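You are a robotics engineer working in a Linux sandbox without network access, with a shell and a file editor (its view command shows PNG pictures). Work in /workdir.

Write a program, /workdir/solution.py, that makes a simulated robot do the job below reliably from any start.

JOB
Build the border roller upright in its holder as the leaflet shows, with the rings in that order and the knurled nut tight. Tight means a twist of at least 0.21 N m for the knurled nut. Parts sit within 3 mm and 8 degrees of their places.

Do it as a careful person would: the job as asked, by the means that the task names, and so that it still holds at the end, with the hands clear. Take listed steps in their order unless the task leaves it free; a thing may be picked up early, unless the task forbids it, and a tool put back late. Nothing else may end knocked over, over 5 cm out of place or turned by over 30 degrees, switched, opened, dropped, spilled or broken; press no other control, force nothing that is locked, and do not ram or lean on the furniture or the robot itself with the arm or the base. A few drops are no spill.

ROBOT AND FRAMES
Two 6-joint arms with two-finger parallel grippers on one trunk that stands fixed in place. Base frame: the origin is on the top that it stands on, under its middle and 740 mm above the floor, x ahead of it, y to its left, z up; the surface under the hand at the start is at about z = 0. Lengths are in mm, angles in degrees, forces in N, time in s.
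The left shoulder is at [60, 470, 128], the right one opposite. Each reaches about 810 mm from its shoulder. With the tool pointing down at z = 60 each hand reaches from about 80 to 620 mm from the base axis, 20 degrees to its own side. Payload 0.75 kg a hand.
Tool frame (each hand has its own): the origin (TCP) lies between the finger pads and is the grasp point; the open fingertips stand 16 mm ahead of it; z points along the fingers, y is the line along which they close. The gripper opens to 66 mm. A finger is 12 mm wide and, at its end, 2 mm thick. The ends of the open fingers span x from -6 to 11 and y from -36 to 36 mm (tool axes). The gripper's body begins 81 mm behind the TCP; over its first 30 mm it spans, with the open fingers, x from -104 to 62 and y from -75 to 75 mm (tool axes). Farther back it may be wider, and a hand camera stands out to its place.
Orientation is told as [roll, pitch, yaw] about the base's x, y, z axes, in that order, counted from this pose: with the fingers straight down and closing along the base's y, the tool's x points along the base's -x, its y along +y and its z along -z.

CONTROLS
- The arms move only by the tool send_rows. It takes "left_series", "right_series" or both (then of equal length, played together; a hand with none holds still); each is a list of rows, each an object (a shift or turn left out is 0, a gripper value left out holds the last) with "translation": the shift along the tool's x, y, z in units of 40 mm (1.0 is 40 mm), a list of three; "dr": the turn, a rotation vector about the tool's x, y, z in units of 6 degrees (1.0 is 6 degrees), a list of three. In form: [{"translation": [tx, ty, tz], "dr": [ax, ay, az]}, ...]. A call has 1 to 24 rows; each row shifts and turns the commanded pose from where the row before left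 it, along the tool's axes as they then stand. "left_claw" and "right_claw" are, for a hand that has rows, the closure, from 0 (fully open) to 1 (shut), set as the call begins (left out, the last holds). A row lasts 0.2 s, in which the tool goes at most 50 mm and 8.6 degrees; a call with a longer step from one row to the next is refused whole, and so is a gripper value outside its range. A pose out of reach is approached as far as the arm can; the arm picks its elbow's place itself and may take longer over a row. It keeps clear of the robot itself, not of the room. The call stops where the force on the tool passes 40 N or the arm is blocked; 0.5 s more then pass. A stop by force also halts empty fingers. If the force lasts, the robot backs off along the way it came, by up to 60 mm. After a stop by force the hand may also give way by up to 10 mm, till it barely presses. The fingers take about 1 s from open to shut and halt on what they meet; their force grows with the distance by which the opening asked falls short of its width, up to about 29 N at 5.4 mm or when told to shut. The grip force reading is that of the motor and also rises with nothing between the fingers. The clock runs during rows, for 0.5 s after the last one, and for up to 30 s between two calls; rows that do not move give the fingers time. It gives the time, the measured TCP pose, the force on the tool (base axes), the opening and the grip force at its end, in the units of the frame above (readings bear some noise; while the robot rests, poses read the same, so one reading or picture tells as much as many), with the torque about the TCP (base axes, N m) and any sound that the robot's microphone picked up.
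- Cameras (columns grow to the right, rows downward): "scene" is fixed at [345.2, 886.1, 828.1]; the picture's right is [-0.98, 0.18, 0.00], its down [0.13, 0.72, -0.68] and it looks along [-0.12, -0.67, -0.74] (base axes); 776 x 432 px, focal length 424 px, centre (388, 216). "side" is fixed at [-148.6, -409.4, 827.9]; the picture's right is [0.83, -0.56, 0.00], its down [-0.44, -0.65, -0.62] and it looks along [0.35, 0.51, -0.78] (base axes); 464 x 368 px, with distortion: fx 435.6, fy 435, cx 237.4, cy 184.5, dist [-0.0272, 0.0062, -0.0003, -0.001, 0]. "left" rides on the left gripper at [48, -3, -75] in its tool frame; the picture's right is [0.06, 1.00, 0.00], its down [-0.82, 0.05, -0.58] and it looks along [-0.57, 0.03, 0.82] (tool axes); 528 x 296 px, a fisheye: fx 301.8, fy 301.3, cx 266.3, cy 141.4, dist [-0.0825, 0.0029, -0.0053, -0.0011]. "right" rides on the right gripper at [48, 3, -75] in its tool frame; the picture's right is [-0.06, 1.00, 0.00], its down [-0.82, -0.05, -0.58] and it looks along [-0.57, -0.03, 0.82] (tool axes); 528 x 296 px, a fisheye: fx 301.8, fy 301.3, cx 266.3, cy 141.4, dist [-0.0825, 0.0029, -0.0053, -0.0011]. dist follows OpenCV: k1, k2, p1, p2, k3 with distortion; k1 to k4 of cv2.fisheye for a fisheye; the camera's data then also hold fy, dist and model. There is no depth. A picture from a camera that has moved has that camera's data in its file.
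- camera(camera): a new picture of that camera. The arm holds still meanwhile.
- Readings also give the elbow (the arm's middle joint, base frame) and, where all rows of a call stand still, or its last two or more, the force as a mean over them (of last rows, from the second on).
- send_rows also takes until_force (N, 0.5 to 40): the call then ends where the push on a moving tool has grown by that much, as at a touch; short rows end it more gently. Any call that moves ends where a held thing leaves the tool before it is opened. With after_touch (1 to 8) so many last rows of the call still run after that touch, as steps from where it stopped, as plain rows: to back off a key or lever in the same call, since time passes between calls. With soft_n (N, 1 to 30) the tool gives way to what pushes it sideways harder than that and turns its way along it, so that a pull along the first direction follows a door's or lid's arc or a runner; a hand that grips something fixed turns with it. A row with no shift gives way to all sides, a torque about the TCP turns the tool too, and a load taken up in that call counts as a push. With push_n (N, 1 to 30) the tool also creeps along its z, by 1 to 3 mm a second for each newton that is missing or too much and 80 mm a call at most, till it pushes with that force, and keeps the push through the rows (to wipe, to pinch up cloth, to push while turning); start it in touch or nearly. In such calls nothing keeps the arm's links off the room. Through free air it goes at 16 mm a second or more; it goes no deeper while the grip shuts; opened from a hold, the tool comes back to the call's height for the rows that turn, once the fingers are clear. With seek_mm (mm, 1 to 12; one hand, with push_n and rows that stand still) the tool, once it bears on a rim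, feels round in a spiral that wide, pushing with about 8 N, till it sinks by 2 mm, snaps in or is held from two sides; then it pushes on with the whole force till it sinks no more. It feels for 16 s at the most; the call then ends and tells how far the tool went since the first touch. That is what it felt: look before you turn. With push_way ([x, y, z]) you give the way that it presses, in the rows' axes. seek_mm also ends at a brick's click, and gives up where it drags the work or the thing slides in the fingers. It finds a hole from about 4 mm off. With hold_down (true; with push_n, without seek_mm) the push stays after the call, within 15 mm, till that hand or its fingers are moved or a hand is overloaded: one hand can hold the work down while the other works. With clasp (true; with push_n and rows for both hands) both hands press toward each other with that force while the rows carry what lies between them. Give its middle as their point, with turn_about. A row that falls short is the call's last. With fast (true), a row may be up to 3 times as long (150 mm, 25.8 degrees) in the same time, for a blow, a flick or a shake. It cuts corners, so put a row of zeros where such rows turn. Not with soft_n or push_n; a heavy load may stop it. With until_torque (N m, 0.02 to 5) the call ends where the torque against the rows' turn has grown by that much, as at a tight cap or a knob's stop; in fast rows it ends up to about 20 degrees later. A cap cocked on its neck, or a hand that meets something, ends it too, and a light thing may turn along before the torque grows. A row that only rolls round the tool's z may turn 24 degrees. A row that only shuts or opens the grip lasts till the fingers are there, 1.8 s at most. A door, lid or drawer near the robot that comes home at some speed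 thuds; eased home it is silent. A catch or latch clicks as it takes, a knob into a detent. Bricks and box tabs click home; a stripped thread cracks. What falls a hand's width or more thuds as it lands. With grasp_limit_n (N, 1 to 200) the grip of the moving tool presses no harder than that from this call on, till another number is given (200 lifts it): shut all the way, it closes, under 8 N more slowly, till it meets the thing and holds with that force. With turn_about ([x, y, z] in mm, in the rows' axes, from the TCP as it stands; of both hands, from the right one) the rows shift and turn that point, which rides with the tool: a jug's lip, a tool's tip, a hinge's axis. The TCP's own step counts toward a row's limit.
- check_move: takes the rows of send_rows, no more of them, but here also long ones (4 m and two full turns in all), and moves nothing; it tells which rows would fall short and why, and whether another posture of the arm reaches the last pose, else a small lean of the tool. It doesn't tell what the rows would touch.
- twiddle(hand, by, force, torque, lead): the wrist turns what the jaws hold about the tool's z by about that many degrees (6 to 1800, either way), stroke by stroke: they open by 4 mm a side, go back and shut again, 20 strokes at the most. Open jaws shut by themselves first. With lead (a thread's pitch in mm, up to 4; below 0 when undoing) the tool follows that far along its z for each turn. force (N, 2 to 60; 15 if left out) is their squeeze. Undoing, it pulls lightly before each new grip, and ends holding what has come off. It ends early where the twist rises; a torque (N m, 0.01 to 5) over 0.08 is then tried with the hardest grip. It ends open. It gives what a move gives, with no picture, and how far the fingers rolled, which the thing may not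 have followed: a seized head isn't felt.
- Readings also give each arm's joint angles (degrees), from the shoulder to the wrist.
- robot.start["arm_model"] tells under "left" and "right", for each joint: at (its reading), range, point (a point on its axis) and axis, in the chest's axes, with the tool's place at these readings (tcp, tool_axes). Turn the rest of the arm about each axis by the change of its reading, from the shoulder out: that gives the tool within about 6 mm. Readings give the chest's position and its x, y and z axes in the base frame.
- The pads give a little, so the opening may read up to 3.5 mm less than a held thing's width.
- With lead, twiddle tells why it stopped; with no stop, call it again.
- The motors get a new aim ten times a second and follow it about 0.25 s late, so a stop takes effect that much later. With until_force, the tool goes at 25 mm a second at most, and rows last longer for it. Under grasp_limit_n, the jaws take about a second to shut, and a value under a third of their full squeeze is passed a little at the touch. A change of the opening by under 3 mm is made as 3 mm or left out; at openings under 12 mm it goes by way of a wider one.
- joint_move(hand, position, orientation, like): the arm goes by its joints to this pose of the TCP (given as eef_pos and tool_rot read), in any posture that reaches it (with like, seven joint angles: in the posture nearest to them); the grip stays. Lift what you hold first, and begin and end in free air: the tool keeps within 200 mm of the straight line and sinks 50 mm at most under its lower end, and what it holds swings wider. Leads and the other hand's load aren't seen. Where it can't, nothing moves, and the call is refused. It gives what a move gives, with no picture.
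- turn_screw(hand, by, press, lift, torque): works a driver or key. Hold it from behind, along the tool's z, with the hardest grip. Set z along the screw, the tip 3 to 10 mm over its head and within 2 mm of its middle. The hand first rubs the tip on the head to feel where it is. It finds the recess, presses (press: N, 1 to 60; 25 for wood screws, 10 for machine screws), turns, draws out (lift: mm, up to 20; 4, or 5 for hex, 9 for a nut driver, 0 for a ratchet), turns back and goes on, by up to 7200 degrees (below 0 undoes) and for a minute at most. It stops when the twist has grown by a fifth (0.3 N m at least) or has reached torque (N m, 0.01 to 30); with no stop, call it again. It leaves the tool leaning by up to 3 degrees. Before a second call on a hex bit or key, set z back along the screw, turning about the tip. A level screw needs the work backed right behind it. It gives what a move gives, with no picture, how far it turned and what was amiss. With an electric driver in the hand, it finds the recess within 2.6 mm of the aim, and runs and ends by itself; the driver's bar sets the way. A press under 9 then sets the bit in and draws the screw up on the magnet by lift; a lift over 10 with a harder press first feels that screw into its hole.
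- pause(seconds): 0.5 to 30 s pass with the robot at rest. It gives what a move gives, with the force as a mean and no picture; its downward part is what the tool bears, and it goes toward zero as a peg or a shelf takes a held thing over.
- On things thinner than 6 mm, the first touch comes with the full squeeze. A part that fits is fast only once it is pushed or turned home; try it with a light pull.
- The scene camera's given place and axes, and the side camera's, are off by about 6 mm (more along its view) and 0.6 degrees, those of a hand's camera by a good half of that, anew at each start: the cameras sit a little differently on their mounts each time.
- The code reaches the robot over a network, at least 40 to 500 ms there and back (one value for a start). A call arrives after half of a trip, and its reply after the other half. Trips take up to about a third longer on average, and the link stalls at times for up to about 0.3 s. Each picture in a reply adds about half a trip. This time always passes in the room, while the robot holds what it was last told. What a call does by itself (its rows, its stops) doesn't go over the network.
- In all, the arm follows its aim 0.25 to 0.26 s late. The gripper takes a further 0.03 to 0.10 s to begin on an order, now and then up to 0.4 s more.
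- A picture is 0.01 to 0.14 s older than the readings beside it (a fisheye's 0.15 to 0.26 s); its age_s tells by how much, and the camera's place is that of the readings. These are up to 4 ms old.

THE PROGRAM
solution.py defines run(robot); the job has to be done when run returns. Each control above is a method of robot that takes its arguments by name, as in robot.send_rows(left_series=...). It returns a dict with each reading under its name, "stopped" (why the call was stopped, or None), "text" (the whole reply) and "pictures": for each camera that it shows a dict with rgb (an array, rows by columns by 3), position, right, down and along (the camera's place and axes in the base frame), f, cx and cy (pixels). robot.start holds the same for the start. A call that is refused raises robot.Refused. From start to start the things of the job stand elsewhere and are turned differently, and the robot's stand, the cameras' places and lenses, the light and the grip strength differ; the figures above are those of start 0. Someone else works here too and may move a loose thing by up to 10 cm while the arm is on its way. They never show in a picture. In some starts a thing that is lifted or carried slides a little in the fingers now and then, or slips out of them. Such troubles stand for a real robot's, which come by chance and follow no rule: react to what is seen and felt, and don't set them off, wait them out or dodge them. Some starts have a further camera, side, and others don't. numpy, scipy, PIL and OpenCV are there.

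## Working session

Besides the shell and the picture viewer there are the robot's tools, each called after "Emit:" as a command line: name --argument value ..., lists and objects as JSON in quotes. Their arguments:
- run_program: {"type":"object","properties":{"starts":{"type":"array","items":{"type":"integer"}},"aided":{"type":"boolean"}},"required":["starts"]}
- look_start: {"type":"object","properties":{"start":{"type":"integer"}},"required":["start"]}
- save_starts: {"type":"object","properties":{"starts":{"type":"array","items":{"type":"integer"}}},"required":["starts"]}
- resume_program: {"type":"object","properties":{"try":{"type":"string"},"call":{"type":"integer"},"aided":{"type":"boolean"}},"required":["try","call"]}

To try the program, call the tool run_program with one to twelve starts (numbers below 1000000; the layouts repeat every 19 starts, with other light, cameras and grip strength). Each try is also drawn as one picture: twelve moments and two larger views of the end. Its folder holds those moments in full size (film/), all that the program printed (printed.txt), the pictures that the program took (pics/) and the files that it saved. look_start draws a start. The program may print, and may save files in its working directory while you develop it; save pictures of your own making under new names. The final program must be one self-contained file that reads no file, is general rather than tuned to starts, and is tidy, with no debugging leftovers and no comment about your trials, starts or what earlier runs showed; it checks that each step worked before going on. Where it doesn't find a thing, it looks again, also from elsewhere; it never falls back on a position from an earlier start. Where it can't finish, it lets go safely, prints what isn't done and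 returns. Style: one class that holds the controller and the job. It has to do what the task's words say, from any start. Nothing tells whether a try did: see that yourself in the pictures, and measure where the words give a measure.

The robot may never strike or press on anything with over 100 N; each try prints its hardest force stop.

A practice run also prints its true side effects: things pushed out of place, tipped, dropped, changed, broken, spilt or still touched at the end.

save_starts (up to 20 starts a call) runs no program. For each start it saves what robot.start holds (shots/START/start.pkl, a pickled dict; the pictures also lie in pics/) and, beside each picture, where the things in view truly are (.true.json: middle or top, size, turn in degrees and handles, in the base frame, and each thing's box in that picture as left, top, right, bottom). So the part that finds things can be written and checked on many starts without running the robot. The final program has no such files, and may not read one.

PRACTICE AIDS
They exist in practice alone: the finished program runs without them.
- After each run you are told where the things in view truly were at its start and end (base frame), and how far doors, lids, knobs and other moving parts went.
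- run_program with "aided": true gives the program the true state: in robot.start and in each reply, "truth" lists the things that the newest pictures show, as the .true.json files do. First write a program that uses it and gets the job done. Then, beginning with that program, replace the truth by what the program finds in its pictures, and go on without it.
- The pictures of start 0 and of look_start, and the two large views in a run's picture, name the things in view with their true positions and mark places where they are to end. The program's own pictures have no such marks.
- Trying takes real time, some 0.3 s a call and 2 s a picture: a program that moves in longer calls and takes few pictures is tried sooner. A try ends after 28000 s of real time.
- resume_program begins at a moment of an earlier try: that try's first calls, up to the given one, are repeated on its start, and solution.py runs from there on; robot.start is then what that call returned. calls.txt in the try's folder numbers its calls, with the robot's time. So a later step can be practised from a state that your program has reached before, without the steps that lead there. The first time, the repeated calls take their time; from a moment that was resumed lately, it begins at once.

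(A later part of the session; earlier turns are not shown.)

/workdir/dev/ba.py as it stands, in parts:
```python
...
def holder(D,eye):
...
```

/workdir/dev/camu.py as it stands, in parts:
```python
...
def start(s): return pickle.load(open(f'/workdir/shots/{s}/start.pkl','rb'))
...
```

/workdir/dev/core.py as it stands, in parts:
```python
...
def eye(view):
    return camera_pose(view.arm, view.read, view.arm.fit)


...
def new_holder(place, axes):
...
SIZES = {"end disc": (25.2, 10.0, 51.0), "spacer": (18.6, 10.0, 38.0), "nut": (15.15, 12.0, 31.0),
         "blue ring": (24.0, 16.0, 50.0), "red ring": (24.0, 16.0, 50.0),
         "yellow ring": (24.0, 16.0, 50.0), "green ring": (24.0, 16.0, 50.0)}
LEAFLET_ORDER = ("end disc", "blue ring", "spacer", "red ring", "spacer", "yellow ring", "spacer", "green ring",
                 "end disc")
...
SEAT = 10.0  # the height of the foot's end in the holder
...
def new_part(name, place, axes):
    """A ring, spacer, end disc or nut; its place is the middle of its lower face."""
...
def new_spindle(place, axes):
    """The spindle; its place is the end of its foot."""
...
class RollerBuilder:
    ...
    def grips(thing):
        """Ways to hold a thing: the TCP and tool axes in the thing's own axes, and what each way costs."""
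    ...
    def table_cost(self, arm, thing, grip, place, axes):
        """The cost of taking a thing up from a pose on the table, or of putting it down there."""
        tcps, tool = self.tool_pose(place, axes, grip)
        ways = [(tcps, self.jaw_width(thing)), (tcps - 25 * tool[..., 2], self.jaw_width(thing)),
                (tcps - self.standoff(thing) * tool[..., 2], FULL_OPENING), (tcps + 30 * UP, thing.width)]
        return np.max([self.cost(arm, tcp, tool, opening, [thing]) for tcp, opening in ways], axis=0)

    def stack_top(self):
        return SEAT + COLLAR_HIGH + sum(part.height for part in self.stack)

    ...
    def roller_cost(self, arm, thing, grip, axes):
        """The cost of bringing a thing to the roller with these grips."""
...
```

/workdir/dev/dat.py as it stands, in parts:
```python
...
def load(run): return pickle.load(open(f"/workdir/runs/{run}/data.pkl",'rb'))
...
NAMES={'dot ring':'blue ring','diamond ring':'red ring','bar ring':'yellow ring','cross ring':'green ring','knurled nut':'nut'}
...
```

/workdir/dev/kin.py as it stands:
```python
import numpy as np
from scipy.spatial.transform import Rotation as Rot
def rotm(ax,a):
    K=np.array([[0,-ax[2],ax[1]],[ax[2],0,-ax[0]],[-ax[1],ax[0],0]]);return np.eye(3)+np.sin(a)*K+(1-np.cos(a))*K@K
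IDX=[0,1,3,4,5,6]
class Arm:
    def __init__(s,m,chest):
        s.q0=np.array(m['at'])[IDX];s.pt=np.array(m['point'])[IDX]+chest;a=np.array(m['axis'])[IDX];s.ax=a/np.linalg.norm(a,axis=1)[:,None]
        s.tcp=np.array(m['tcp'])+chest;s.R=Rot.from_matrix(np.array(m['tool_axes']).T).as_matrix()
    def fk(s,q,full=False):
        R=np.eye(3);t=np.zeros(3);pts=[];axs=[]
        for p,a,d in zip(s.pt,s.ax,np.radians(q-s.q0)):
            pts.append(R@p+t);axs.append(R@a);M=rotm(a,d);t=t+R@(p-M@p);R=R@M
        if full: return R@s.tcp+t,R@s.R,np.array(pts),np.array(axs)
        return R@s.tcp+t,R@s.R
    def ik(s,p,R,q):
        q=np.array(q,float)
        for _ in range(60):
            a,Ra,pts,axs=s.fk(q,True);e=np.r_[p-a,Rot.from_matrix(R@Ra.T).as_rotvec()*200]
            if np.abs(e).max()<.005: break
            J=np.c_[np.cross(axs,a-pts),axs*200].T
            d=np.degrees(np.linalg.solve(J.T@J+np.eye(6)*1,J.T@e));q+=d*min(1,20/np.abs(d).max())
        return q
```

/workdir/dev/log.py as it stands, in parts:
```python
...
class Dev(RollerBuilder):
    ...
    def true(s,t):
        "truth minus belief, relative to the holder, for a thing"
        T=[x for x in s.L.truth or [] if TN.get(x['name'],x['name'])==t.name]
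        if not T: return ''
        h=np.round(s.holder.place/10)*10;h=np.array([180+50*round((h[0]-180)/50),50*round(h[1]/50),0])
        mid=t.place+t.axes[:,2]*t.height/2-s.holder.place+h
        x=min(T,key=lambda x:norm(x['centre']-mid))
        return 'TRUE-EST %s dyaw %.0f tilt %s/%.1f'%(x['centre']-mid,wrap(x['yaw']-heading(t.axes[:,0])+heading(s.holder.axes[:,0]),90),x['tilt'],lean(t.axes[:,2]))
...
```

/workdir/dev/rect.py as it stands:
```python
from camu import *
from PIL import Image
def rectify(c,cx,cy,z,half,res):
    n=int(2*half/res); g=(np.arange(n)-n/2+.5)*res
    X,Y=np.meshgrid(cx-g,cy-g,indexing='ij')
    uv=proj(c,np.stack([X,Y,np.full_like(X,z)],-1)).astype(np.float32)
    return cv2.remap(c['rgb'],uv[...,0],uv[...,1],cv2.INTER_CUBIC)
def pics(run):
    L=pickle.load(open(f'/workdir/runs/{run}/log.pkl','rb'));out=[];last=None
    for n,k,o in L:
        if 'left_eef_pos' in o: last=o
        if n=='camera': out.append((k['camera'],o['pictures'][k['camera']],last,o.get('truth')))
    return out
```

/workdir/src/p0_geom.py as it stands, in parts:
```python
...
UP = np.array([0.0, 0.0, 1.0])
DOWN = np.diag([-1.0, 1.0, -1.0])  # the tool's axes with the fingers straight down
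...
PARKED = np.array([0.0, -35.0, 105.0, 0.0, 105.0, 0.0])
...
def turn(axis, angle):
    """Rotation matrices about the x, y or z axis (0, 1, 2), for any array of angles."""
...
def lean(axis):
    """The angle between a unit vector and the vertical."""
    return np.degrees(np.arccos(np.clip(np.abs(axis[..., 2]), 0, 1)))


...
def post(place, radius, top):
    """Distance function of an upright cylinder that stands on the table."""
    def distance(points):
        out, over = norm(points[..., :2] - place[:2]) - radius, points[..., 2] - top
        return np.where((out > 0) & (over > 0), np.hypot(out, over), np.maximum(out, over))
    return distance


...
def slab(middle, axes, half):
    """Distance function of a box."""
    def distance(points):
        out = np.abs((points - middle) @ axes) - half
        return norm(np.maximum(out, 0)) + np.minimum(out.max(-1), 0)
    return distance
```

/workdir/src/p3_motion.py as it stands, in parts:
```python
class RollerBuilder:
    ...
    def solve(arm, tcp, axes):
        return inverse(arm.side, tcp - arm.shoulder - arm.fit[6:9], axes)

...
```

```bash
cd /workdir; cut -c1-190 runs/010_start1/notes.txt
```

```text
[100|30]  calibrate True
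[129|38] survey [276.   50.9   0. ] (red ring,nut,yellow ring,spacer,end disc,end disc,spacer,spacer,blue ring,green ring,spindle) [ 1.1 -0.4 -0.7 -1.7  0.9  2.4 -1.   1.5 -3.6 -1.  -0.6 -0.
[129|38] ===== spindle
[129|38]  plan [494.8 261.2   0. ] 0.00 0.1s left lean 0.00 relay None
[133|39]   confirm True 0.83 [-0.6  1.7 -0. ] TRUE-EST [-1.1  1.   0.5] dyaw 2 tilt 0/0.0
[135|39]   settle 0 [-0.  -0.  -2.3]
[136|39]   lower 1 z 92.00 [-0.9  0.3 -0.7] F [ 1.2 -0.6  2.7]
[141|40]   measure_held True 13.70 moved [-1.5  0.9  0.5] tilt [-0.  -1.7  0.4] TRUE-EST [-1.3  2.4  1.2] dyaw -1 tilt 0/1.7
[141|40]  pick True
[144|41]    measure_held True 13.70 moved [ 0.9 -0.5 -3.6] tilt [ 0.3 -0.1 -0.1] TRUE-EST [1.3 1.  0.3] dyaw -1 tilt 2/0.4
[147|41]    settle 2 [-0.   0.1  0.4]
[147|41]   hover True [ 61.9  22.3  77.4   1.3  79.1 150.9]
[149|41]    lower 2 z 112.56 [ 0.7  0.4 -1.3] F [-0.8 -2.   1.9]
[152|41]   lower 3 z 95.16 [ 0.2 -1.6  3. ] F [ 0.9 -3.  15.1]
[165|43]  seat_spindle True
[165|43] ===== end disc
[165|43]  plan [ 250.1 -146.4    0. ] 1.59 0.2s right lean 10.00 relay None
[169|44]   confirm True 1.00 [ 0.8 -0.2  0. ] TRUE-EST [ 2.1 -0.5  0. ] dyaw 0 tilt 0/0.0
[171|44]   settle 0 [-1.3  0.1 -0.7]
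[172|44]   lower 1 z 17.47 [-0.2  0.6 -0.3] F [0.4 1.1 4.2]
[177|45]   measure_held True 50.00 moved [ 0.6  0.9 -1. ] tilt [-14.7   1.2  88.3] TRUE-EST [ 1.9  0.2 -0.1] dyaw 0 tilt 0/1.2
[177|45]  pick True
[182|46]    measure_held True 50.00 moved [ 0.2 -0.5  0.3] tilt [ 0.6 -2.3  0.4] TRUE-EST [0.3 1.2 0. ] dyaw 0 tilt 1/2.3
[189|46]    settle 6 [ 1.1 -0.6  5.8]
[189|46]   hover True [  69.9   39.2   37.4   -6.    93.5 -150.1]
[189|46]   lowest_reach 72.00
[190|46]    lower 1 z 175.43 [-1.8 -0.2 -2. ] F [ 8.1 23.6  4.9]
[191|46]    lower 1 z 161.43 [ 0.5 -0.9 -2.1] F [ 7.9 23.2  4.1]
[192|46]    lower 1 z 151.43 [-0.1 -1.1 -0.1] F [ 4.7 14.2  0. ]
[193|46]   lower 1 z 89.43 [ 0.2 -0.6 -3.3] F [2.  3.8 3.8]
[198|47]   check_stack True dz 1.46 TRUE-EST [-0.4  0.  -1.5] dyaw 1 tilt 0/0.0
[198|47]  thread True
[198|47] ===== blue ring
[198|47]  plan [ 87.5 124.8   0. ] 0.24 0.1s left lean 0.00 relay None
[203|48]   confirm True 0.82 [-2.2 -0.3  0. ] TRUE-EST [-0.2 -1.7  0. ] dyaw -1 tilt 0/0.0
[207|48]   settle 2 [-0.  -0.6 -0.2]
[208|48]   lower 1 z 20.00 [0.1 0.8 0.5] F [ 0.6 -2.   3.7]
[213|49]   measure_held True 48.10 moved [-1.5  1.5  2.6] tilt [ 0.3 -1.6  1.1] TRUE-EST [-1.  -1.9  3.5] dyaw 0 tilt 0/1.9
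[213|49]  pick True
[216|50]    measure_held True 48.10 moved [-0.8 -0.1  0.8] tilt [-0.2 -1.4 -0.7] TRUE-EST [0.9 0.2 1.8] dyaw -1 tilt 2/1.4
[217|50]    settle 0 [-0.3 -0.3  0.4]
[217|50]   hover True [61.9 25.2 59.9  2.  96.9 41.5]
[217|50]   lowest_reach 69.00
[218|50]    lower 1 z 181.14 [-0.7 -0.1 -0.7] F [  8.  -16.3   3.6]
[219|50]    lower 1 z 167.14 [-0.   0.1  0.1] F [ 1.2 -2.9  4.9]
[220|50]    lower 1 z 157.14 [-0.  -0.2  0.3] F [ 0.7 -3.1  4.4]
[230|50]   lower 10 z 92.14 [ 0.8 -0.9  1.3] F [-0.6 -0.3 22.5]
[235|51]   check_stack True dz 0.68 TRUE-EST [ 1.2  0.3 -0.7] dyaw 0 tilt 0/0.0
[235|51]  thread True
[235|51] ===== spacer
[235|51]  plan [313.8 345.1   0. ] 0.64 0.3s left lean 0.00 relay None
[238|52]   confirm True 1.00 [0.6 0.2 0. ] TRUE-EST [-3.4  0.7  0. ] dyaw -0 tilt 0/0.0
[240|52]   settle 0 [ 0.7  0.8 -0. ]
[241|52]   lower 1 z 17.50 [ 1.1 -0.2  0.6] F [1.7 0.4 5. ]
[246|53]   measure_held True 36.90 moved [-0.1  0.3 -1.2] tilt [ 0.5  0.5 89.5] TRUE-EST [-2.4  0.8 -0.9] dyaw 0 tilt 0/0.7
[246|53]  pick True
[249|54]    measure_held True 36.90 moved [-0.1 -0.  -0.4] tilt [ 0.   0.2 -1.1] TRUE-EST [ 2.2 -0.1 -1. ] dyaw -1 tilt 1/0.4
[252|54]    settle 2 [-0.1 -0.3 -0.3]
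[252|54]   hover True [62.8 23.3 64.4 -0.4 91.7 10.5]
[252|54]   lowest_reach 76.00
[253|54]    lower 1 z 174.12 [ 0.2 -0.7 -0.3] F [  8.4 -15.6   2.8]
[254|54]    lower 1 z 160.12 [ 0.9 -0.7  0.3] F [ 0.8 -1.3  5. ]
[255|54]    lower 1 z 150.12 [ 0.8 -0.3  0.3] F [ 0.9 -2.2  3.6]
[257|54]   lower 2 z 92.12 [-0.4 -0.5 -0.7] F [-0.4  0.   4.1]
[262|55]   check_stack True dz 1.80 TRUE-EST [ 0.5 -0.5 -1.8] dyaw 0 tilt 0/0.0
[262|55]  thread True
[262|55] ===== red ring
[262|55]  plan [373.8  -1.9   0. ] 0.24 0.2s left lean 0.00 relay None
[265|56]   confirm True 0.85 [ 0.2 -0.1  0. ] TRUE-EST [1.  0.9 0. ] dyaw 1 tilt 0/0.0
[267|56]   settle 0 [0.8 0.8 0.1]
[268|56]   lower 1 z 20.00 [-1.   0.4 -2. ] F [ 4.9 -6.3  4. ]
[273|57]   measure_held True 47.90 moved [-1.1  6.6 -1. ] tilt [-0.4 -2.1 -1.3] TRUE-EST [0.4 1.9 0.4] dyaw -0 tilt 0/2.3
[273|57]  pick True
[276|58]    measure_held True 47.90 moved [ 1.1 -0.2 -0.9] tilt [-0.  -2.3  0.3] TRUE-EST [ 2.4 -0.9  0.4] dyaw 0 tilt 2/2.4
[277|58]    settle 0 [ 0.6 -0.2  1.5]
[277|58]   hover True [ 63.6  27.9  56.7  -1.9  99.8 -27.2]
[277|58]   lowest_reach 76.00
[278|58]    lower 1 z 174.53 [ 0.1 -1.3 -0.5] F [  9.6 -17.    2.9]
[281|58]    lower 3 z 160.53 [-1.2 -1.2  3.6] F [  5.9 -11.2   6.6]
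[283|58]    lower 1 z 150.53 [-0.9 -1.1 -0.9] F [ 0.3 -1.9  3.9]
[294|58]   lower 11 z 92.53 [ 0.  -0.9  1.2] F [-0.9  1.4 22.7]
[299|59]   check_stack True dz 1.92 TRUE-EST [ 1.6 -0.  -1.9] dyaw 1 tilt 0/0.0
[299|59]  thread True
[299|59] ===== spacer
[299|59]  plan [281.6 275.4   0. ] 2.39 0.2s left lean 0.00 relay None
[302|60]   confirm True 1.00 [-0.6 -0.1  0. ] TRUE-EST [-2.   0.6  0. ] dyaw -1 tilt 0/0.0
[306|60]   settle 2 [ 0.5  0.2 -1.3]
[307|60]   lower 1 z 17.50 [ 0.5  0.2 -0.5] F [-0.1 -1.1  4.6]
[312|61]   measure_held True 36.70 moved [ 1.  -0.4 -0.9] tilt [  -1.7    0.1 -179.5] TRUE-EST [-2.7  0.2 -0.5] dyaw -1 tilt 0/1.4
[312|61]  pick True
[315|62]    measure_held True 36.70 moved [-0.1 -0.4  0.1] tilt [-0.   0.6 -0.9] TRUE-EST [ 1.6 -0.  -0.7] dyaw -2 tilt 1/0.6
[317|62]    settle 1 [ 0.3 -0.2  0.2]
[317|62]   hover True [  62.3   24.    63.1    1.5   93.9 -118.7]
[317|62]   lowest_reach 92.00
[318|62]    lower 1 z 174.24 [-0.4  0.1 -0.9] F [  7.6 -15.9   3.5]
[319|62]    lower 1 z 160.24 [-0.6  0.3 -1.3] F [ 0.4 -1.7  3.9]
[320|62]    lower 1 z 150.24 [-0.7 -0.5 -1.2] F [ 0.5 -1.   4.5]
[322|62]   lower 2 z 108.24 [ 0.7 -0.3  0.4] F [ 1.  -2.5  7.5]
[327|63]   check_stack True dz 3.76 TRUE-EST [ 0.4  0.2 -3.8] dyaw -1 tilt 0/0.0
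[327|63]  thread True
[327|63] ===== yellow ring
[327|63]  plan [ 381.7 -112.1    0. ] 1.72 0.1s right lean 10.00 relay None
[332|64]   confirm True 1.00 [0.4 0.6 0. ] TRUE-EST [1.9 1.4 0. ] dyaw 0 tilt 0/0.0
[336|64]   settle 2 [-1.1  0.4 -2.5]
[337|64]   lower 1 z 19.97 [ 0.6 -0.6 -1.8] F [0.1 0.4 2.4]
[342|65]   measure_held True 48.10 moved [-1.8 -6.9 -0.1] tilt [ 0.6 -2.8 -2.8] TRUE-EST [1.6 0.6 0.1] dyaw -0 tilt 0/2.9
[342|65]  pick True
[346|66]    measure_held True 47.50 moved [ 0.8 -0.6 -1. ] tilt [ 0.5 -0.6 -1.9] TRUE-EST [-0.1  0.4 -0.1] dyaw 0 tilt 3/0.8
[347|66]    settle 0 [ 0.  -0.8 -1.1]
[347|66]   hover True [  70.5   37.    43.1   -7.8   89.1 -144.6]
[347|66]   lowest_reach 102.00
[350|66]    lower 3 z 174.64 [-1.4  0.7  0.5] F [ 6.7 20.7  4.4]
[352|66]    lower 2 z 160.64 [-0.4 -0.1 -1.7] F [ 7.4 21.3  3. ]
[353|66]    lower 1 z 150.64 [-0.3 -0.5 -0. ] F [ 5.6 16.5  1.1]
[357|66]   lower 4 z 118.64 [ 0.6  0.9 -0. ] F [ 2.6  6.2 11.9]
[362|67]   check_stack True dz 3.54 TRUE-EST [ 0.5  0.5 -3.5] dyaw 0 tilt 0/0.0
[362|67]  thread True
[362|67] ===== spacer
[362|67]  plan [360.5 121.2   0. ] 4.22 0.1s left lean 0.00 relay None
[367|68]   confirm True 0.72 [0.4 0.4 0. ] TRUE-EST [-1.8  0.3  0. ] dyaw -1 tilt 0/0.0
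[372|68]   settle 3 [-0.1  0.4  0.4]
[373|68]   lower 1 z 17.50 [ 0.6  0.3 -0. ] F [-2.5  1.7  6.9]
[378|69]   measure_held True 36.70 moved [ 0.9 -3.5 -2.1] tilt [ -0.1   0.5 -88.5] TRUE-EST [-0.3  1.6 -2.1] dyaw 0 tilt 0/0.9
[378|69]  pick True
[381|70]    measure_held True 36.70 moved [-0.1  0.1 -0.2] tilt [-0.1  0.3  0.6] TRUE-EST [ 1.7 -0.4 -0.6] dyaw 0 tilt 1/0.3
[383|70]    settle 1 [0.3 0.3 0.1]
[383|70]   hover True [ 62.7  23.4  64.2  -0.5  93.6 154.8]
[383|70]   lowest_reach 118.00
[385|70]    lower 2 z 173.93 [-1.2  0.6 -1.1] F [  7.9 -14.1   2.7]
[386|70]    lower 1 z 159.93 [-1.5  0.2  0.7] F [ 0.4 -0.6  3.4]
[387|70]    lower 1 z 149.93 [-0.8  0.3  0.2] F [ 0.  -1.9  4. ]
[389|70]   lower 2 z 133.93 [-0.4  0.1  0.7] F [-0.2  0.1  6.4]
[394|71]   check_stack True dz 1.60 TRUE-EST [ 1.1  0.2 -1.6] dyaw 0 tilt 0/0.0
[394|71]  thread True
[394|71] ===== green ring
[394|71]  plan [186.   21.5   0. ] 1.06 0.2s left lean 0.00 relay None
[399|72]   confirm True 0.95 [0.1 0.  0. ] TRUE-EST [-0.1 -0.7  0. ] dyaw 1 tilt 0/0.0
[401|72]   settle 0 [-0.3 -0.7 -1.6]
[402|72]   lower 1 z 20.00 [ 0.8 -0.5  0.4] F [ 1.5 -1.8  3.7]
[407|73]   measure_held True 47.50 moved [ 1.  -0.6  0.6] tilt [ -4.1  -0.8 179.5] TRUE-EST [-0.3 -0.7  1.2] dyaw 0 tilt 0/2.5
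[407|73]  pick True
[410|74]    measure_held True 47.30 moved [-0.2 -0.   7.1] tilt [-0.3  0.1 -1.4] TRUE-EST [1.3 0.2 0.7] dyaw 1 tilt 4/0.6
[411|74]    settle 0 [0.  0.6 1.4]
[411|74]   hover True [  63.4   20.8   66.1   -1.3   90.8 -149. ]
[411|74]   lowest_reach 128.00
[412|74]    lower 1 z 183.96 [ 0.  -0.4  0.4] F [-0.1 -0.1  2.4]
[414|74]    lower 2 z 169.96 [-0.5 -0.1  0.6] F [  4.1 -10.9   2.8]
[415|74]    lower 1 z 159.96 [-0.1 -0.4 -0.1] F [ 0.2 -0.6  3.5]
[416|74]   lower 1 z 153.96 [-0.2 -0.7  0.1] F [ 1.9 -3.1  7.4]
[421|75]   check_stack True dz 2.46 TRUE-EST [ 0.2 -0.6 -2.5] dyaw 1 tilt 0/0.0
[421|75]  thread True
[421|75] ===== end disc
[421|75]  plan [ 210.4 -335.6    0. ] 4.04 0.1s right lean 10.00 relay None
[426|76]   confirm True 1.00 [1.6 0.1 0. ] TRUE-EST [ 4.1 -0.5  0. ] dyaw -0 tilt 0/0.0
[428|76]   settle 0 [ 0.6 -1.  -0.1]
[429|76]   lower 1 z 17.47 [ 0.9  0.1 -0.1] F [ 1.8 -0.2  7.8]
[434|77]   measure_held True 50.00 moved [-0.4 -1.2  0.1] tilt [ 0.2  0.8 -0.9] TRUE-EST [ 4.3 -1.2  0.3] dyaw -0 tilt 1/0.8
[434|77]  pick True
[438|78]    measure_held True 49.80 moved [0.  0.1 0.4] tilt [ 0.8 -2.5 -0.9] TRUE-EST [0.2 0.5 0.8] dyaw 0 tilt 1/2.4
[443|78]    settle 4 [ 0.2 -0.6  0.1]
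[443|78]   hover True [  70.3   39.    38.8   -6.7   92.9 -147.7]
[443|78]   lowest_reach 144.00
[444|78]    lower 1 z 175.56 [ 0.7 -0.6 -1.1] F [ 6.1 19.7  4.6]
[445|78]    lower 1 z 161.56 [ 0.2  0.  -0.7] F [ 7.4 22.4  3.5]
[446|78]    lower 1 z 161.56 [ 0.  -0.2 -0.6] F [ 6.8 20.8  2.2]
[449|78]   lower 3 z 161.56 [ 0.  -0.5 -0.2] F [ 7.  23.2  3.3]
[454|79]   check_stack True dz 0.21 TRUE-EST [-0.2 -0.  -1.2] dyaw 0 tilt 0/0.0
[454|79]  thread True
[454|79] ===== nut
[454|79]  plan [ 325.5 -220.1    0. ] inf 4.8s
[454|79] real 741.89 cpu 40.87
```

View /workdir/runs/010_start1/film.png

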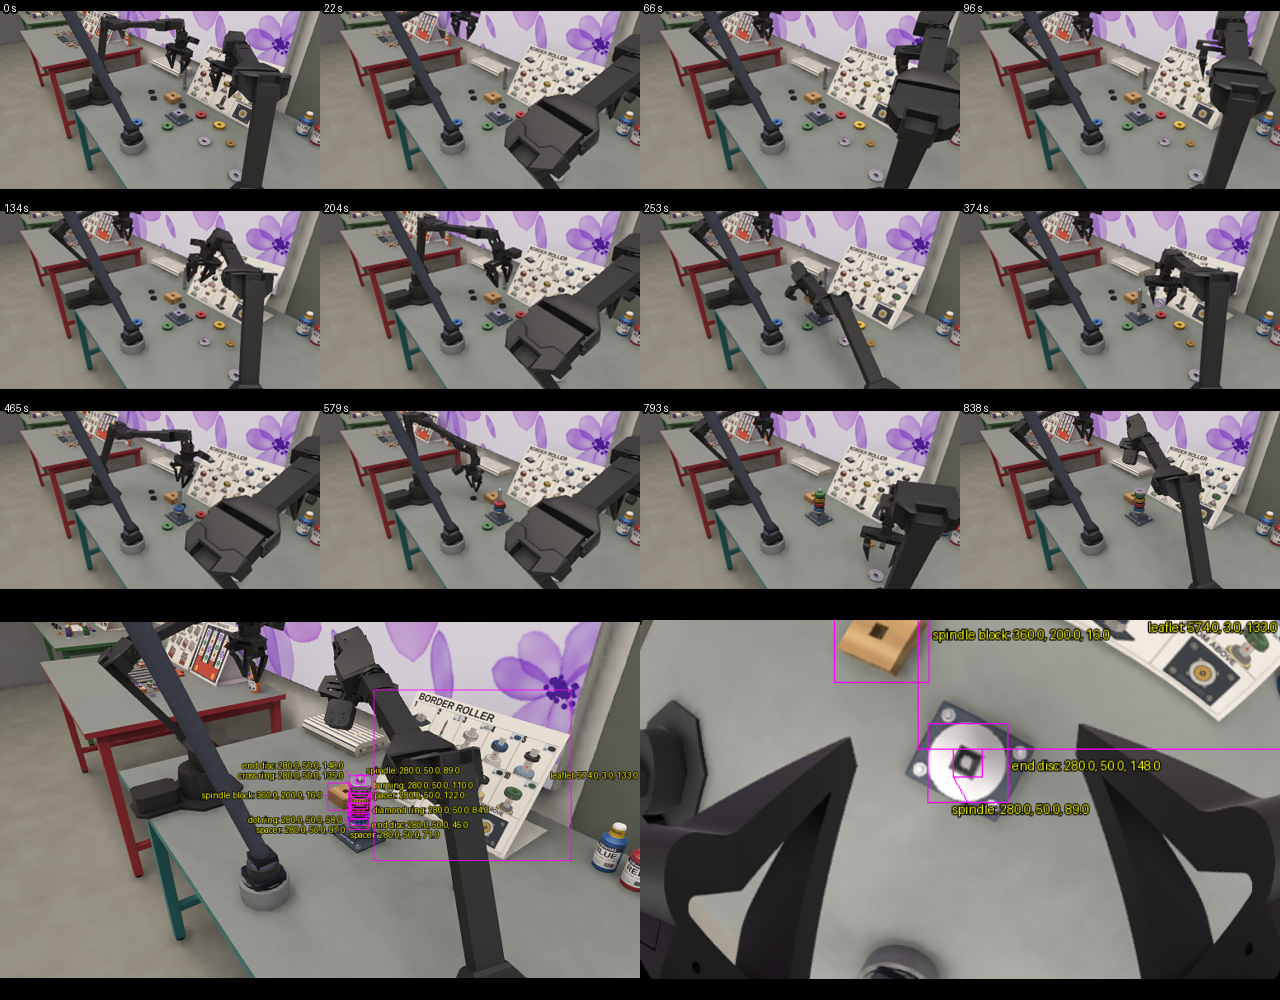

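```bash
cd /workdir; grep -v -E "lower|settle|lowest|pick True|thread True" runs/010_start4/notes.txt | cut -c1-170 | head -120
```

```text
[101|30]  calibrate True
[132|38] survey [327.9  -1.5   0. ] (end disc,yellow ring,red ring,end disc,blue ring,spacer,spacer,green ring,nut,spindle) [-1.2 -0.2 -0.1  4.1  1.  -0.7  0.5  2.4  0.6 
[132|38] ===== spindle
[132|38]  plan [427.2 305.7   0. ] 1.00 0.1s left lean 10.00 relay None
[136|39]   confirm True 0.83 [-0.7 -0.   0. ] TRUE-EST [-0.5 -0.1  0.5] dyaw 2 tilt 0/0.0
[145|40]   measure_held True 13.70 moved [ 0.6 -0.1 -0.8] tilt [ 16.6   0.8 -88.3] TRUE-EST [ 0.4 -0.3  0.1] dyaw 1 tilt 1/0.8
[148|41]    measure_held True 13.70 moved [0.1 0.3 0.3] tilt [-0.1  0.1 -0.2] TRUE-EST [ 0.5 -0.9  1.3] dyaw -0 tilt 0/0.2
[149|41]   hover True [ 58.2  33.   60.6   6.   78.3 147.7]
[170|43]  seat_spindle True
[170|43] ===== end disc
[170|43]  plan [ 137.4 -119.7    0. ] 1.27 0.2s right lean 10.00 relay None
[174|44]   confirm True 1.00 [0.1 0.1 0. ] TRUE-EST [-0.6  0.1  0. ] dyaw -1 tilt 0/0.0
[182|45]   measure_held True 49.40 moved [ 0.1 -1.1 -1.2] tilt [-0.5  0.5  1.3] TRUE-EST [-1.  -0.1  0.3] dyaw 1 tilt 0/0.6
[186|46]    measure_held True 49.40 moved [-0.9  0.3  1.8] tilt [ 0.5 -0.8  1.1] TRUE-EST [-1.1  0.3  0.6] dyaw 1 tilt 1/1.5
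[189|46]   hover True [ 56.5  37.1  41.9   9.4  96.2 115.4]
[199|47]   check_stack True dz 1.23 TRUE-EST [-0.  -0.3 -1.2] dyaw 1 tilt 0/0.0
[199|47] ===== blue ring
[199|47]  plan [118.6 138.2   0. ] 0.90 0.1s left lean 10.00 relay None
[204|48]   confirm True 1.00 [-0.1  0.5  0. ] TRUE-EST [0.5 0.8 0. ] dyaw -0 tilt 0/0.0
[213|49]   measure_held True 48.30 moved [-0.5 -0.2  0.4] tilt [-16.9  -0.7  88.4] TRUE-EST [0.8 0.7 0.6] dyaw 0 tilt 1/0.9
[217|50]    measure_held True 48.30 moved [-0.5 -0.1  0.2] tilt [ 0.3 -2.   0.2] TRUE-EST [0.4 0.1 0.8] dyaw 0 tilt 1/2.1
[220|50]   hover True [ 57.6  29.9  54.8   7.5  84.  147.6]
[230|51]   check_stack True dz 2.25 TRUE-EST [-0.1  0.3 -2.2] dyaw 0 tilt 0/0.0
[230|51] ===== spacer
[230|51]  plan [207.5 210.5   0. ] 1.27 0.2s left lean 10.00 relay None
[234|52]   confirm True 0.97 [0.3 0.3 0. ] TRUE-EST [ 0.1 -0.3  0. ] dyaw 2 tilt 0/0.0
[242|53]   measure_held True 36.50 moved [-0.4  1.2 -1. ] tilt [-16.1  -0.7  87.3] TRUE-EST [ 0.7 -0.1 -0.7] dyaw 1 tilt 0/0.8
[246|54]    measure_held True 36.50 moved [-0.3 -0.   0.4] tilt [ 0.  -1.  -0.3] TRUE-EST [ 1.   0.1 -0.5] dyaw 0 tilt 1/0.9
[247|54]   hover True [  63.7   33.    49.8   -7.8   88.6 -138.1]
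[258|55]   check_stack True dz 2.66 TRUE-EST [-0.6  0.2 -2.7] dyaw 0 tilt 0/0.0
[258|55] ===== red ring
[258|55]  plan [ 356.1 -175.1    0. ] 0.90 0.1s right lean 10.00 relay None
[263|56]   confirm True 1.00 [ 0.2 -0.5  0. ] TRUE-EST [-0.3  0.1  0. ] dyaw 0 tilt 0/0.0
[271|57]   measure_held True 47.50 moved [ 0.4 -1.1  0.2] tilt [-16.3  -0.4  88.4] TRUE-EST [-0.5 -0.5  0.5] dyaw 0 tilt 1/1.4
[274|58]    measure_held True 47.50 moved [-0.5  0.1  0.3] tilt [-0.3 -0.8  0.4] TRUE-EST [-0.8  0.5  0.4] dyaw 0 tilt 1/1.2
[275|58]   hover True [ 57.1  32.6  50.2   8.2  89.1 137. ]
[286|59]   check_stack True dz 2.09 TRUE-EST [-0.4 -0.9 -2.1] dyaw 0 tilt 0/0.0
[286|59] ===== spacer
[286|59]  plan [ 321.6 -376.2    0. ] 2.94 0.1s right lean 0.00 relay None
[290|60]   confirm False 0.10 [ 9.3 -1.2  0. ] TRUE-EST [27.  35.9  0. ] dyaw 2 tilt 0/0.0
[304|64]   search [ 321.6 -376.2    0. ] (yellow ring,end disc,green ring,nut,spacer)
[304|64]  pick False
[304|64]  plan [ 358.7 -341.9    0. ] 2.94 0.1s right lean 0.00 relay None
[307|65]   confirm True 1.00 [0.2 0.2 0. ] TRUE-EST [-1.   0.2  0. ] dyaw 0 tilt 0/0.0
[315|66]   measure_held True 36.90 moved [-0.1 -0.6 -0.7] tilt [-0.1  0.7 -0.2] TRUE-EST [-0.3 -0.6 -0.1] dyaw 0 tilt 0/0.9
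[319|67]    measure_held True 36.90 moved [-0.  -0.  -0.1] tilt [0.1 0.5 0.4] TRUE-EST [-0.6  0.5 -0.7] dyaw 1 tilt 0/0.9
[324|67]   hover True [ 60.2  45.7  26.4   0.8 107.2 -30.3]
[343|68]   check_stack True dz 2.88 TRUE-EST [-0.6  0.6 -2.9] dyaw 1 tilt 0/0.0
[343|68] ===== yellow ring
[343|68]  plan [ 465.9 -393.7    0. ] 1.66 0.1s right lean 10.00 relay None
[347|69]   confirm True 1.00 [0.5 0.4 0. ] TRUE-EST [-0.5 -0.2  0. ] dyaw -1 tilt 0/0.0
[356|70]   measure_held True 48.30 moved [-0.8 -1.   1. ] tilt [-17.9  -2.2  87.9] TRUE-EST [-1.   0.2  2.2] dyaw -0 tilt 0/2.9
[360|71]    measure_held True 48.30 moved [-0.8  0.   1.3] tilt [ 0.3 -2.2 -0. ] TRUE-EST [-0.9  0.2  1.8] dyaw -1 tilt 3/2.6
[367|71]   hover True [ 54.5  38.2  41.4  14.6  96.7 107.4]
[381|72]   check_stack True dz 1.95 TRUE-EST [-0.7 -0.8 -1.9] dyaw -1 tilt 0/0.0
[381|72] ===== spacer
[395|76]  search [ 430. -110.    0.] (end disc,green ring,nut)
[410|80]  search [430. 110.   0.] (end disc,green ring,nut,spacer)
[410|80]  plan [468.4 235.9   0. ] 3.54 0.1s left lean 0.00 relay None
[414|81]   confirm True 0.85 [-0.3 -0.8  0. ] TRUE-EST [-0.1  0.5  0. ] dyaw -0 tilt 0/0.0
[423|82]   measure_held True 36.90 moved [ 0.7 -0.2 -2. ] tilt [ 0.4  0.2 90. ] TRUE-EST [ 0.3  0.2 -2.2] dyaw -0 tilt 0/0.5
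[427|83]    measure_held True 36.90 moved [-0.1  0.2 -0.1] tilt [-0.   0.4  0.2] TRUE-EST [ 0.5  0.2 -0.1] dyaw 0 tilt 1/0.4
[428|83]   hover True [  60.6   47.2   23.     0.8  109.9 -118.6]
[440|84]   check_stack True dz 0.75 TRUE-EST [ 0.1 -0.5 -0.7] dyaw 0 tilt 0/0.0
[440|84] ===== green ring
[440|84]  plan [208.2 308.4   0. ] 1.49 0.1s left lean 10.00 relay None
[443|85]   confirm True 0.97 [-0.   0.4  0. ] TRUE-EST [-0.2 -0.2  0. ] dyaw -0 tilt 0/0.0
[451|86]   measure_held True 47.50 moved [-0.7 -0.3  0.1] tilt [-17.2  -1.6  88.3] TRUE-EST [ 0.3 -0.2  0.6] dyaw 1 tilt 0/1.8
[455|87]    measure_held True 47.50 moved [-0.4 -0.1  0.6] tilt [-0.  -1.6 -0.4] TRUE-EST [0.2 0.4 0.9] dyaw -0 tilt 2/1.6
[459|87]   hover True [  65.1   33.8   47.7  -11.4   90.6 -126.2]
[473|88]   check_stack True dz -0.88 TRUE-EST [ 0.6 -0.1  0.9] dyaw 0 tilt 0/0.0
[473|88] ===== end disc
[473|88]  plan [ 399.9 -264.5    0. ] 3.13 0.1s right lean 0.00 relay None
[478|89]   confirm True 1.00 [-0.2  0.   0. ] TRUE-EST [-0.7 -1.   0. ] dyaw -0 tilt 0/0.0
[488|90]   measure_held True 49.40 moved [ 0.3 -0.4 -0.1] tilt [  0.8  -1.1 -90.6] TRUE-EST [-0.4 -0.   0.5] dyaw -1 tilt 0/1.2
[492|91]    measure_held True 49.40 moved [-0.2 -0.4  1.1] tilt [-0.4 -0.6 -0.9] TRUE-EST [0.1 0.1 1.2] dyaw -2 tilt 2/0.4
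[497|91]   hover True [  60.6   42.    32.9   -0.5  103.6 -147.6]
[502|91]   ease_in FAILED
[506|92]    measure_held True 49.40 moved [ 0.   0.2 -0.3] tilt [ 0.3 -0.6 -0.2] TRUE-EST [0.6 0.2 1.1] dyaw -2 tilt 2/0.6
[511|92]   hover True [  60.9   40.6   35.3   -1.1  102.  -147.4]
[523|93]   check_stack True dz -0.95 TRUE-EST [-0.4 -0.2 -0. ] dyaw -2 tilt 0/0.0
[523|93] ===== nut
[523|93]  plan [ 545.3 -296.4    0. ] 5.38 0.2s right lean 0.00 relay None
[523|93]   travel FAILED right [  60.9   42.1   21.5   -4.1  102.3 -165.5] [ 19.9  35.8  66.6   0.   77.6 -80.1]
[523|93]  pick False
[523|93]  plan [ 545.3 -296.4    0. ] 5.38 0.1s right lean 0.00 relay None
[523|93]   travel FAILED right [  60.9   42.1   21.5   -4.1  102.3 -165.5] [ 19.9  35.8  66.6   0.   77.6 -80.1]
[523|93]  pick False
[523|93]  plan [ 545.3 -296.4    0. ] 5.38 0.1s right lean 0.00 relay None
[523|93]   travel FAILED right [  60.9   42.1   21.5   -4.1  102.3 -165.5] [ 19.9  35.8  66.6   0.   77.6 -80.1]
[523|93]  pick False
[523|93]  plan [ 545.3 -296.4    0. ] 5.38 0.1s right lean 0.00 relay None
[523|93]   travel FAILED right [  60.9   42.1   21.5   -4.1  102.3 -165.5] [ 19.9  35.8  66.6   0.   77.6 -80.1]
[523|93]  pick False
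[523|93]  plan [ 545.3 -296.4    0. ] 5.38 0.1s right lean 0.00 relay None
[523|93]   travel FAILED right [  60.9   42.1   21.5   -4.1  102.3 -165.5] [ 19.9  35.8  66.6   0.   77.6 -80.1]
[523|93]  pick False
[523|93]  plan [ 545.3 -296.4    0. ] 5.38 0.1s right lean 0.00 relay None
[523|93]   travel FAILED right [  60.9   42.1   21.5   -4.1  102.3 -165.5] [ 19.9  35.8  66.6   0.   77.6 -80.1]
[523|93]  pick False
[523|93]  plan [ 545.3 -296.4    0. ] 5.38 0.1s right lean 0.00 relay None
[523|93]   travel FAILED right [  60.9   42.1   21.5   -4.1  102.3 -165.5] [ 19.9  35.8  66.6   0.   77.6 -80.1]
[523|93]  pick False
[523|93]  plan [ 545.3 -296.4    0. ] 5.38 0.1s right lean 0.00 relay None
[523|93]   travel FAILED right [  60.9   42.1   21.5   -4.1  102.3 -165.5] [ 19.9  35.8  66.6   0.   77.6 -80.1]
[523|93]  pick False
[523|93]  plan [ 545.3 -296.4    0. ] 5.38 0.1s right lean 0.00 relay None
[523|93]   travel FAILED right [  60.9   42.1   21.5   -4.1  102.3 -165.5] [ 19.9  35.8  66.6   0.   77.6 -80.1]
[523|93]  pick False
[523|93]  plan [ 545.3 -296.4    0. ] 5.38 0.1s right lean 0.00 relay None
[523|93]   travel FAILED right [  60.9   42.1   21.5   -4.1  102.3 -165.5] [ 19.9  35.8  66.6   0.   77.6 -80.1]
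[523|93]  pick False
[523|93] real 851.76 cpu 33.80
```

```bash
cd /workdir; ls shots/1 shots/1/pics; python3 -c "
import json
T=json.load(open('shots/1/pics/000_scene.true.json'))
print(type(T)); print(T if isinstance(T,list) else list(T.keys()))" | cut -c1-1500; cat dev/grip.py | head -40; cat runs/010_start1/calls.txt | tail -5 | cut -c1-200
```

```text
shots/1:
pics
start.pkl

shots/1/pics:
000_left.json
000_left.png
000_left.true.json
000_right.json
000_right.png
000_right.true.json
000_scene.json
000_scene.png
000_scene.true.json
000_side.json
000_side.png
000_side.true.json
<class 'dict'>
['time_s', 'things']
from rect import *
from kin import *
st=start(10);P=pics('005_start10')
cal={'left':([-.38,-.09,.03,.97,1.93,0],[1.28,2.52,6.59],[-.25,-.12,.42],[6.93,1.97,.87]),'right':([-.96,-.11,-.01,3.28,-.04,0],[.65,-1.13,1.35],[.01,.99,-1.41],[.55,-2.8,.52])}
M={'left':np.array([[0.0596, 0.9982, 0.0002], [-0.8166, 0.0489, -0.5751], [-0.5741, 0.0341, 0.8181]]).T,'right':np.array([[-0.0601, 0.9982, 0.0002], [-0.8167, -0.049, -0.5749], [-0.5739, -0.0347, 0.8182]]).T}
A={h:Arm(st['arm_model'][h],np.array([0,0,127.9])) for h in cal}
def tool(h,rd):
    p,R=A[h].fk(np.array(rd[h+'_joint angles'])[IDX]+cal[h][0]);return p+cal[h][3],R
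ims=[]
for k,ax in((1,0),(3,1),(5,1)):
    h,c,rd,_=P[k];p,R=tool('right',rd);Rc=R@M['right'];pc=p+R@[48,3,-74.5]+Rc@cal['right'][1];Rc=Rc@Rot.from_rotvec(cal['right'][2],degrees=True).as_matrix()
    p,R=tool('left',rd);u=np.arange(-120,120,.45);z=np.arange(-260,40,.45);U,Z=np.meshgrid(u,z)
    X=p+U[...,None]*R[:,ax]+Z[...,None]*R[:,2];uv=proj_c(c,(X-pc)@Rc).astype(np.float32)
    im=cv2.remap(c['rgb'],uv[...,0],uv[...,1],cv2.INTER_CUBIC);im=((im/255.)**.55*255).astype(np.uint8)
    for g in range(-260,41,20): y=int((g+260)/.45);cv2.line(im,(0,y),(600,y),(255,255,0) if g else(255,0,0),1);cv2.putText(im,str(g),(0,y),0,.4,(255,255,255))
    for g in range(-120,121,20): y=int((g+120)/.45);cv2.line(im,(y,0),(y,700),(255,255,0) if g else(255,0,0),1);cv2.putText(im,str(g),(y,12),0,.4,(255,255,255))
    ims.append(im);print('camera in tool frame',(pc-p)@R)
Image.fromarray(np.hstack(ims)).save('/tmp/m.png')
450 833.0 s send_rows
451 834.7 s send_rows
452 836.7 s send_rows
453 837.6 s send_rows
454 837.8 s camera
```

```bash
cd /workdir/dev; python3 -c "
import json
T=json.load(open('../shots/6/pics/000_scene.true.json'))['things']
for t in T[:3]+T[-4:]: print(t)
" | cut -c1-420
cat > world.py <<'E'
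from dat import *
def truth(n):
    T={}
    for f in glob.glob(f'/workdir/shots/{n}/pics/*.true.json'):
        for t in json.load(open(f))['things']: T[(t['name'],tuple(t['centre']))]=t
    return list(T.values())
def world(n,cls=RollerBuilder):
    st=pickle.load(open(f'/workdir/shots/{n}/start.pkl','rb'));b=cls(SimpleNamespace(start=st));T=truth(n)
    blk=[t for t in T if t['name']=='spindle block'][0];h=np.array(blk['centre'])*[1,1,0]-[80,150,0]
    b.holder=new_holder(h,np.eye(3));lf=[t for t in T if t['name']=='leaflet'][0]
    axes=turn(2,lf['yaw']+90);sl=axes@turn(1,30);place=np.array(lf['centre'])*[1,1,0]-axes@[76,0,0]
    leaf=SimpleNamespace(place=place,axes=sl,solids=[slab(place+sl@[60,0,150],sl,np.array([64,216,156])),slab(place+axes@[120,0,20],axes,np.array([90,216,20]))])
    cl=SimpleNamespace(solids=[slab(np.array(blk['centre'])*[1,1,0],np.eye(3),np.array([36,36,32]))]+[post(np.array(t['centre']),45,120) for t in T if 'bottle' in t['name']])
    b.fixtures=[b.holder,leaf,cl]
    for t in T:
        nm=NAMES.get(t['name'],t['name'])
        if nm in SIZES: b.loose.append(new_part(nm,np.array(t['centre'])*[1,1,0.],turn(2,t['yaw'])))
        if nm=='spindle' and t['tilt']<10: b.loose.append(new_spindle(np.array(t['centre'])*[1,1,0.],turn(2,t['yaw'])))
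    for a in b.arms: a.read=a.aim=PARKED.copy()
    return b,T
def stack_all(b):
    b.loose=[t for t in b.loose if t.name=='nut'];b.spindle=new_spindle(b.holder.place+SEAT*UP,np.eye(3));b.fixtures.append(b.spindle)
    for n in LEAFLET_ORDER: b.stack.append(new_part(n,b.holder.place+b.stack_top()*UP,np.eye(3)))
if __name__=='__main__':
    for n in range(19):
        b,T=world(n);k=len(b.loose);stack_all(b)
        if not b.loose: print(n,'no nut');continue
        nut=b.loose[0];out=[]
        for a in b.arms:
            g=b.grips(nut);m=lean(g[1][...,2])<1;g=(g[0][m],g[1][m])
            j=b.solve(a,b.holder.place+178*UP,DOWN)
            out+=[a.name,'pick %.1f'%b.table_cost(a,nut,g,nut.place,nut.axes).min(),'roll %.1f'%b.roller_cost(a,nut,g,np.eye(3)).min(),'elbow %.0f'%j[2]]
        print(n,k,b.holder.place[:2],nut.place[:2],*out)
E
python3 world.py
```

```text
{'name': 'spindle', 'centre': [305.0, -158.0, 17.0], 'size': [30.0, 30.0, 157.0], 'yaw': -90.0, 'tilt': 90, 'foot_top_z': [2.0, 32.0], 'box': [311, 178, 332, 215]}
{'name': 'end disc', 'centre': [124.0, 81.0, 5.0], 'size': [51.0, 51.0, 10.0], 'yaw': 162.0, 'tilt': 0, 'foot_top_z': [0.0, 10.0], 'box': [412, 233, 435, 250]}
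{'name': 'dot ring', 'centre': [263.0, 329.0, 8.0], 'size': [50.0, 50.0, 16.0], 'yaw': -100.0, 'tilt': 0, 'foot_top_z': [0.0, 16.0], 'box': [389, 321, 417, 346]}
{'name': 'end disc', 'centre': [393.0, -248.0, 5.0], 'size': [51.0, 51.0, 10.0], 'yaw': -91.0, 'tilt': 0, 'foot_top_z': [0.0, 10.0], 'box': [269, 180, 289, 193]}
{'name': 'knurled nut', 'centre': [471.0, -314.0, 6.0], 'size': [32.0, 32.0, 12.0], 'yaw': 82.0, 'tilt': 0, 'foot_top_z': [0.0, 13.0], 'box': [238, 173, 251, 182]}
{'name': 'spindle block', 'centre': [410.0, 150.0, 16.0], 'size': [70.0, 70.0, 32.0], 'yaw': -90.0, 'tilt': 0, 'foot_top_z': [0.0, 32.0], 'box': [284, 265, 327, 307]}
{'name': 'leaflet', 'centre': [631.0, 33.0, 133.0], 'size': [420.0, 193.0, 265.0], 'yaw': -101.0, 'tilt': 0, 'foot_top_z': [0.0, 265.0], 'box': [104, 121, 243, 361]}
0 11 [280. 150.] [ 326. -118.] left pick inf roll 2.5 elbow 92 right pick 0.6 roll inf elbow 11
1 11 [280.  50.] [ 333. -220.] left pick inf roll 2.5 elbow 67 right pick 0.6 roll inf elbow 11
2 11 [280. 100.] [371.  49.] left pick 0.6 roll 2.5 elbow 81 right pick inf roll inf elbow 11
3 11 [230. 100.] [ 403. -314.] left pick inf roll 2.5 elbow 87 right pick 0.6 roll inf elbow 11
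4 11 [330.   0.] [ 547. -295.] left pick inf roll 3.2 elbow 31 right pick 0.6 roll 3.3 elbow 31
5 11 [280.  50.] [  21. -187.] left pick inf roll 2.5 elbow 67 right pick 0.6 roll inf elbow 11
6 10 [330.   0.] [ 471. -314.] left pick inf roll 3.3 elbow 31 right pick 0.6 roll 3.3 elbow 31
7 11 [280.  50.] [ 402. -318.] left pick inf roll 2.5 elbow 67 right pick 0.6 roll inf elbow 11
8 11 [330.   0.] [ 404. -205.] left pick inf roll 3.3 elbow 31 right pick 0.6 roll 3.2 elbow 31
9 11 [330.   0.] [ 474. -217.] left pick inf roll 3.2 elbow 31 right pick 0.6 roll 3.2 elbow 31
10 11 [330.   0.] [ 287. -260.] left pick inf roll 3.2 elbow 31 right pick 0.6 roll 3.3 elbow 31
11 11 [180. 150.] [ 198. -218.] left pick inf roll 2.5 elbow 103 right pick 0.6 roll inf elbow 11
12 11 [ 330. -100.] [ 339. -177.] left pick inf roll inf elbow 11 right pick inf roll 2.5 elbow 72
13 11 [330. 100.] [ 358. -217.] left pick inf roll 2.5 elbow 72 right pick 0.6 roll inf elbow 11
14 11 [280. -50.] [ 348. -365.] left pick inf roll inf elbow 11 right pick 0.6 roll 2.5 elbow 67
15 11 [230.  50.] [268. -94.] left pick inf roll 2.5 elbow 74 right pick 0.6 roll inf elbow 25
16 11 [280.  50.] [ 374. -385.] left pick inf roll 2.5 elbow 67 right pick 0.6 roll inf elbow 11
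17 11 [330.   0.] [ 527. -286.] left pick inf roll 3.2 elbow 31 right pick 0.6 roll 3.2 elbow 31
18 11 [280.  50.] [ 172. -322.] left pick inf roll 2.5 elbow 67 right pick 0.9 roll inf elbow 11
```

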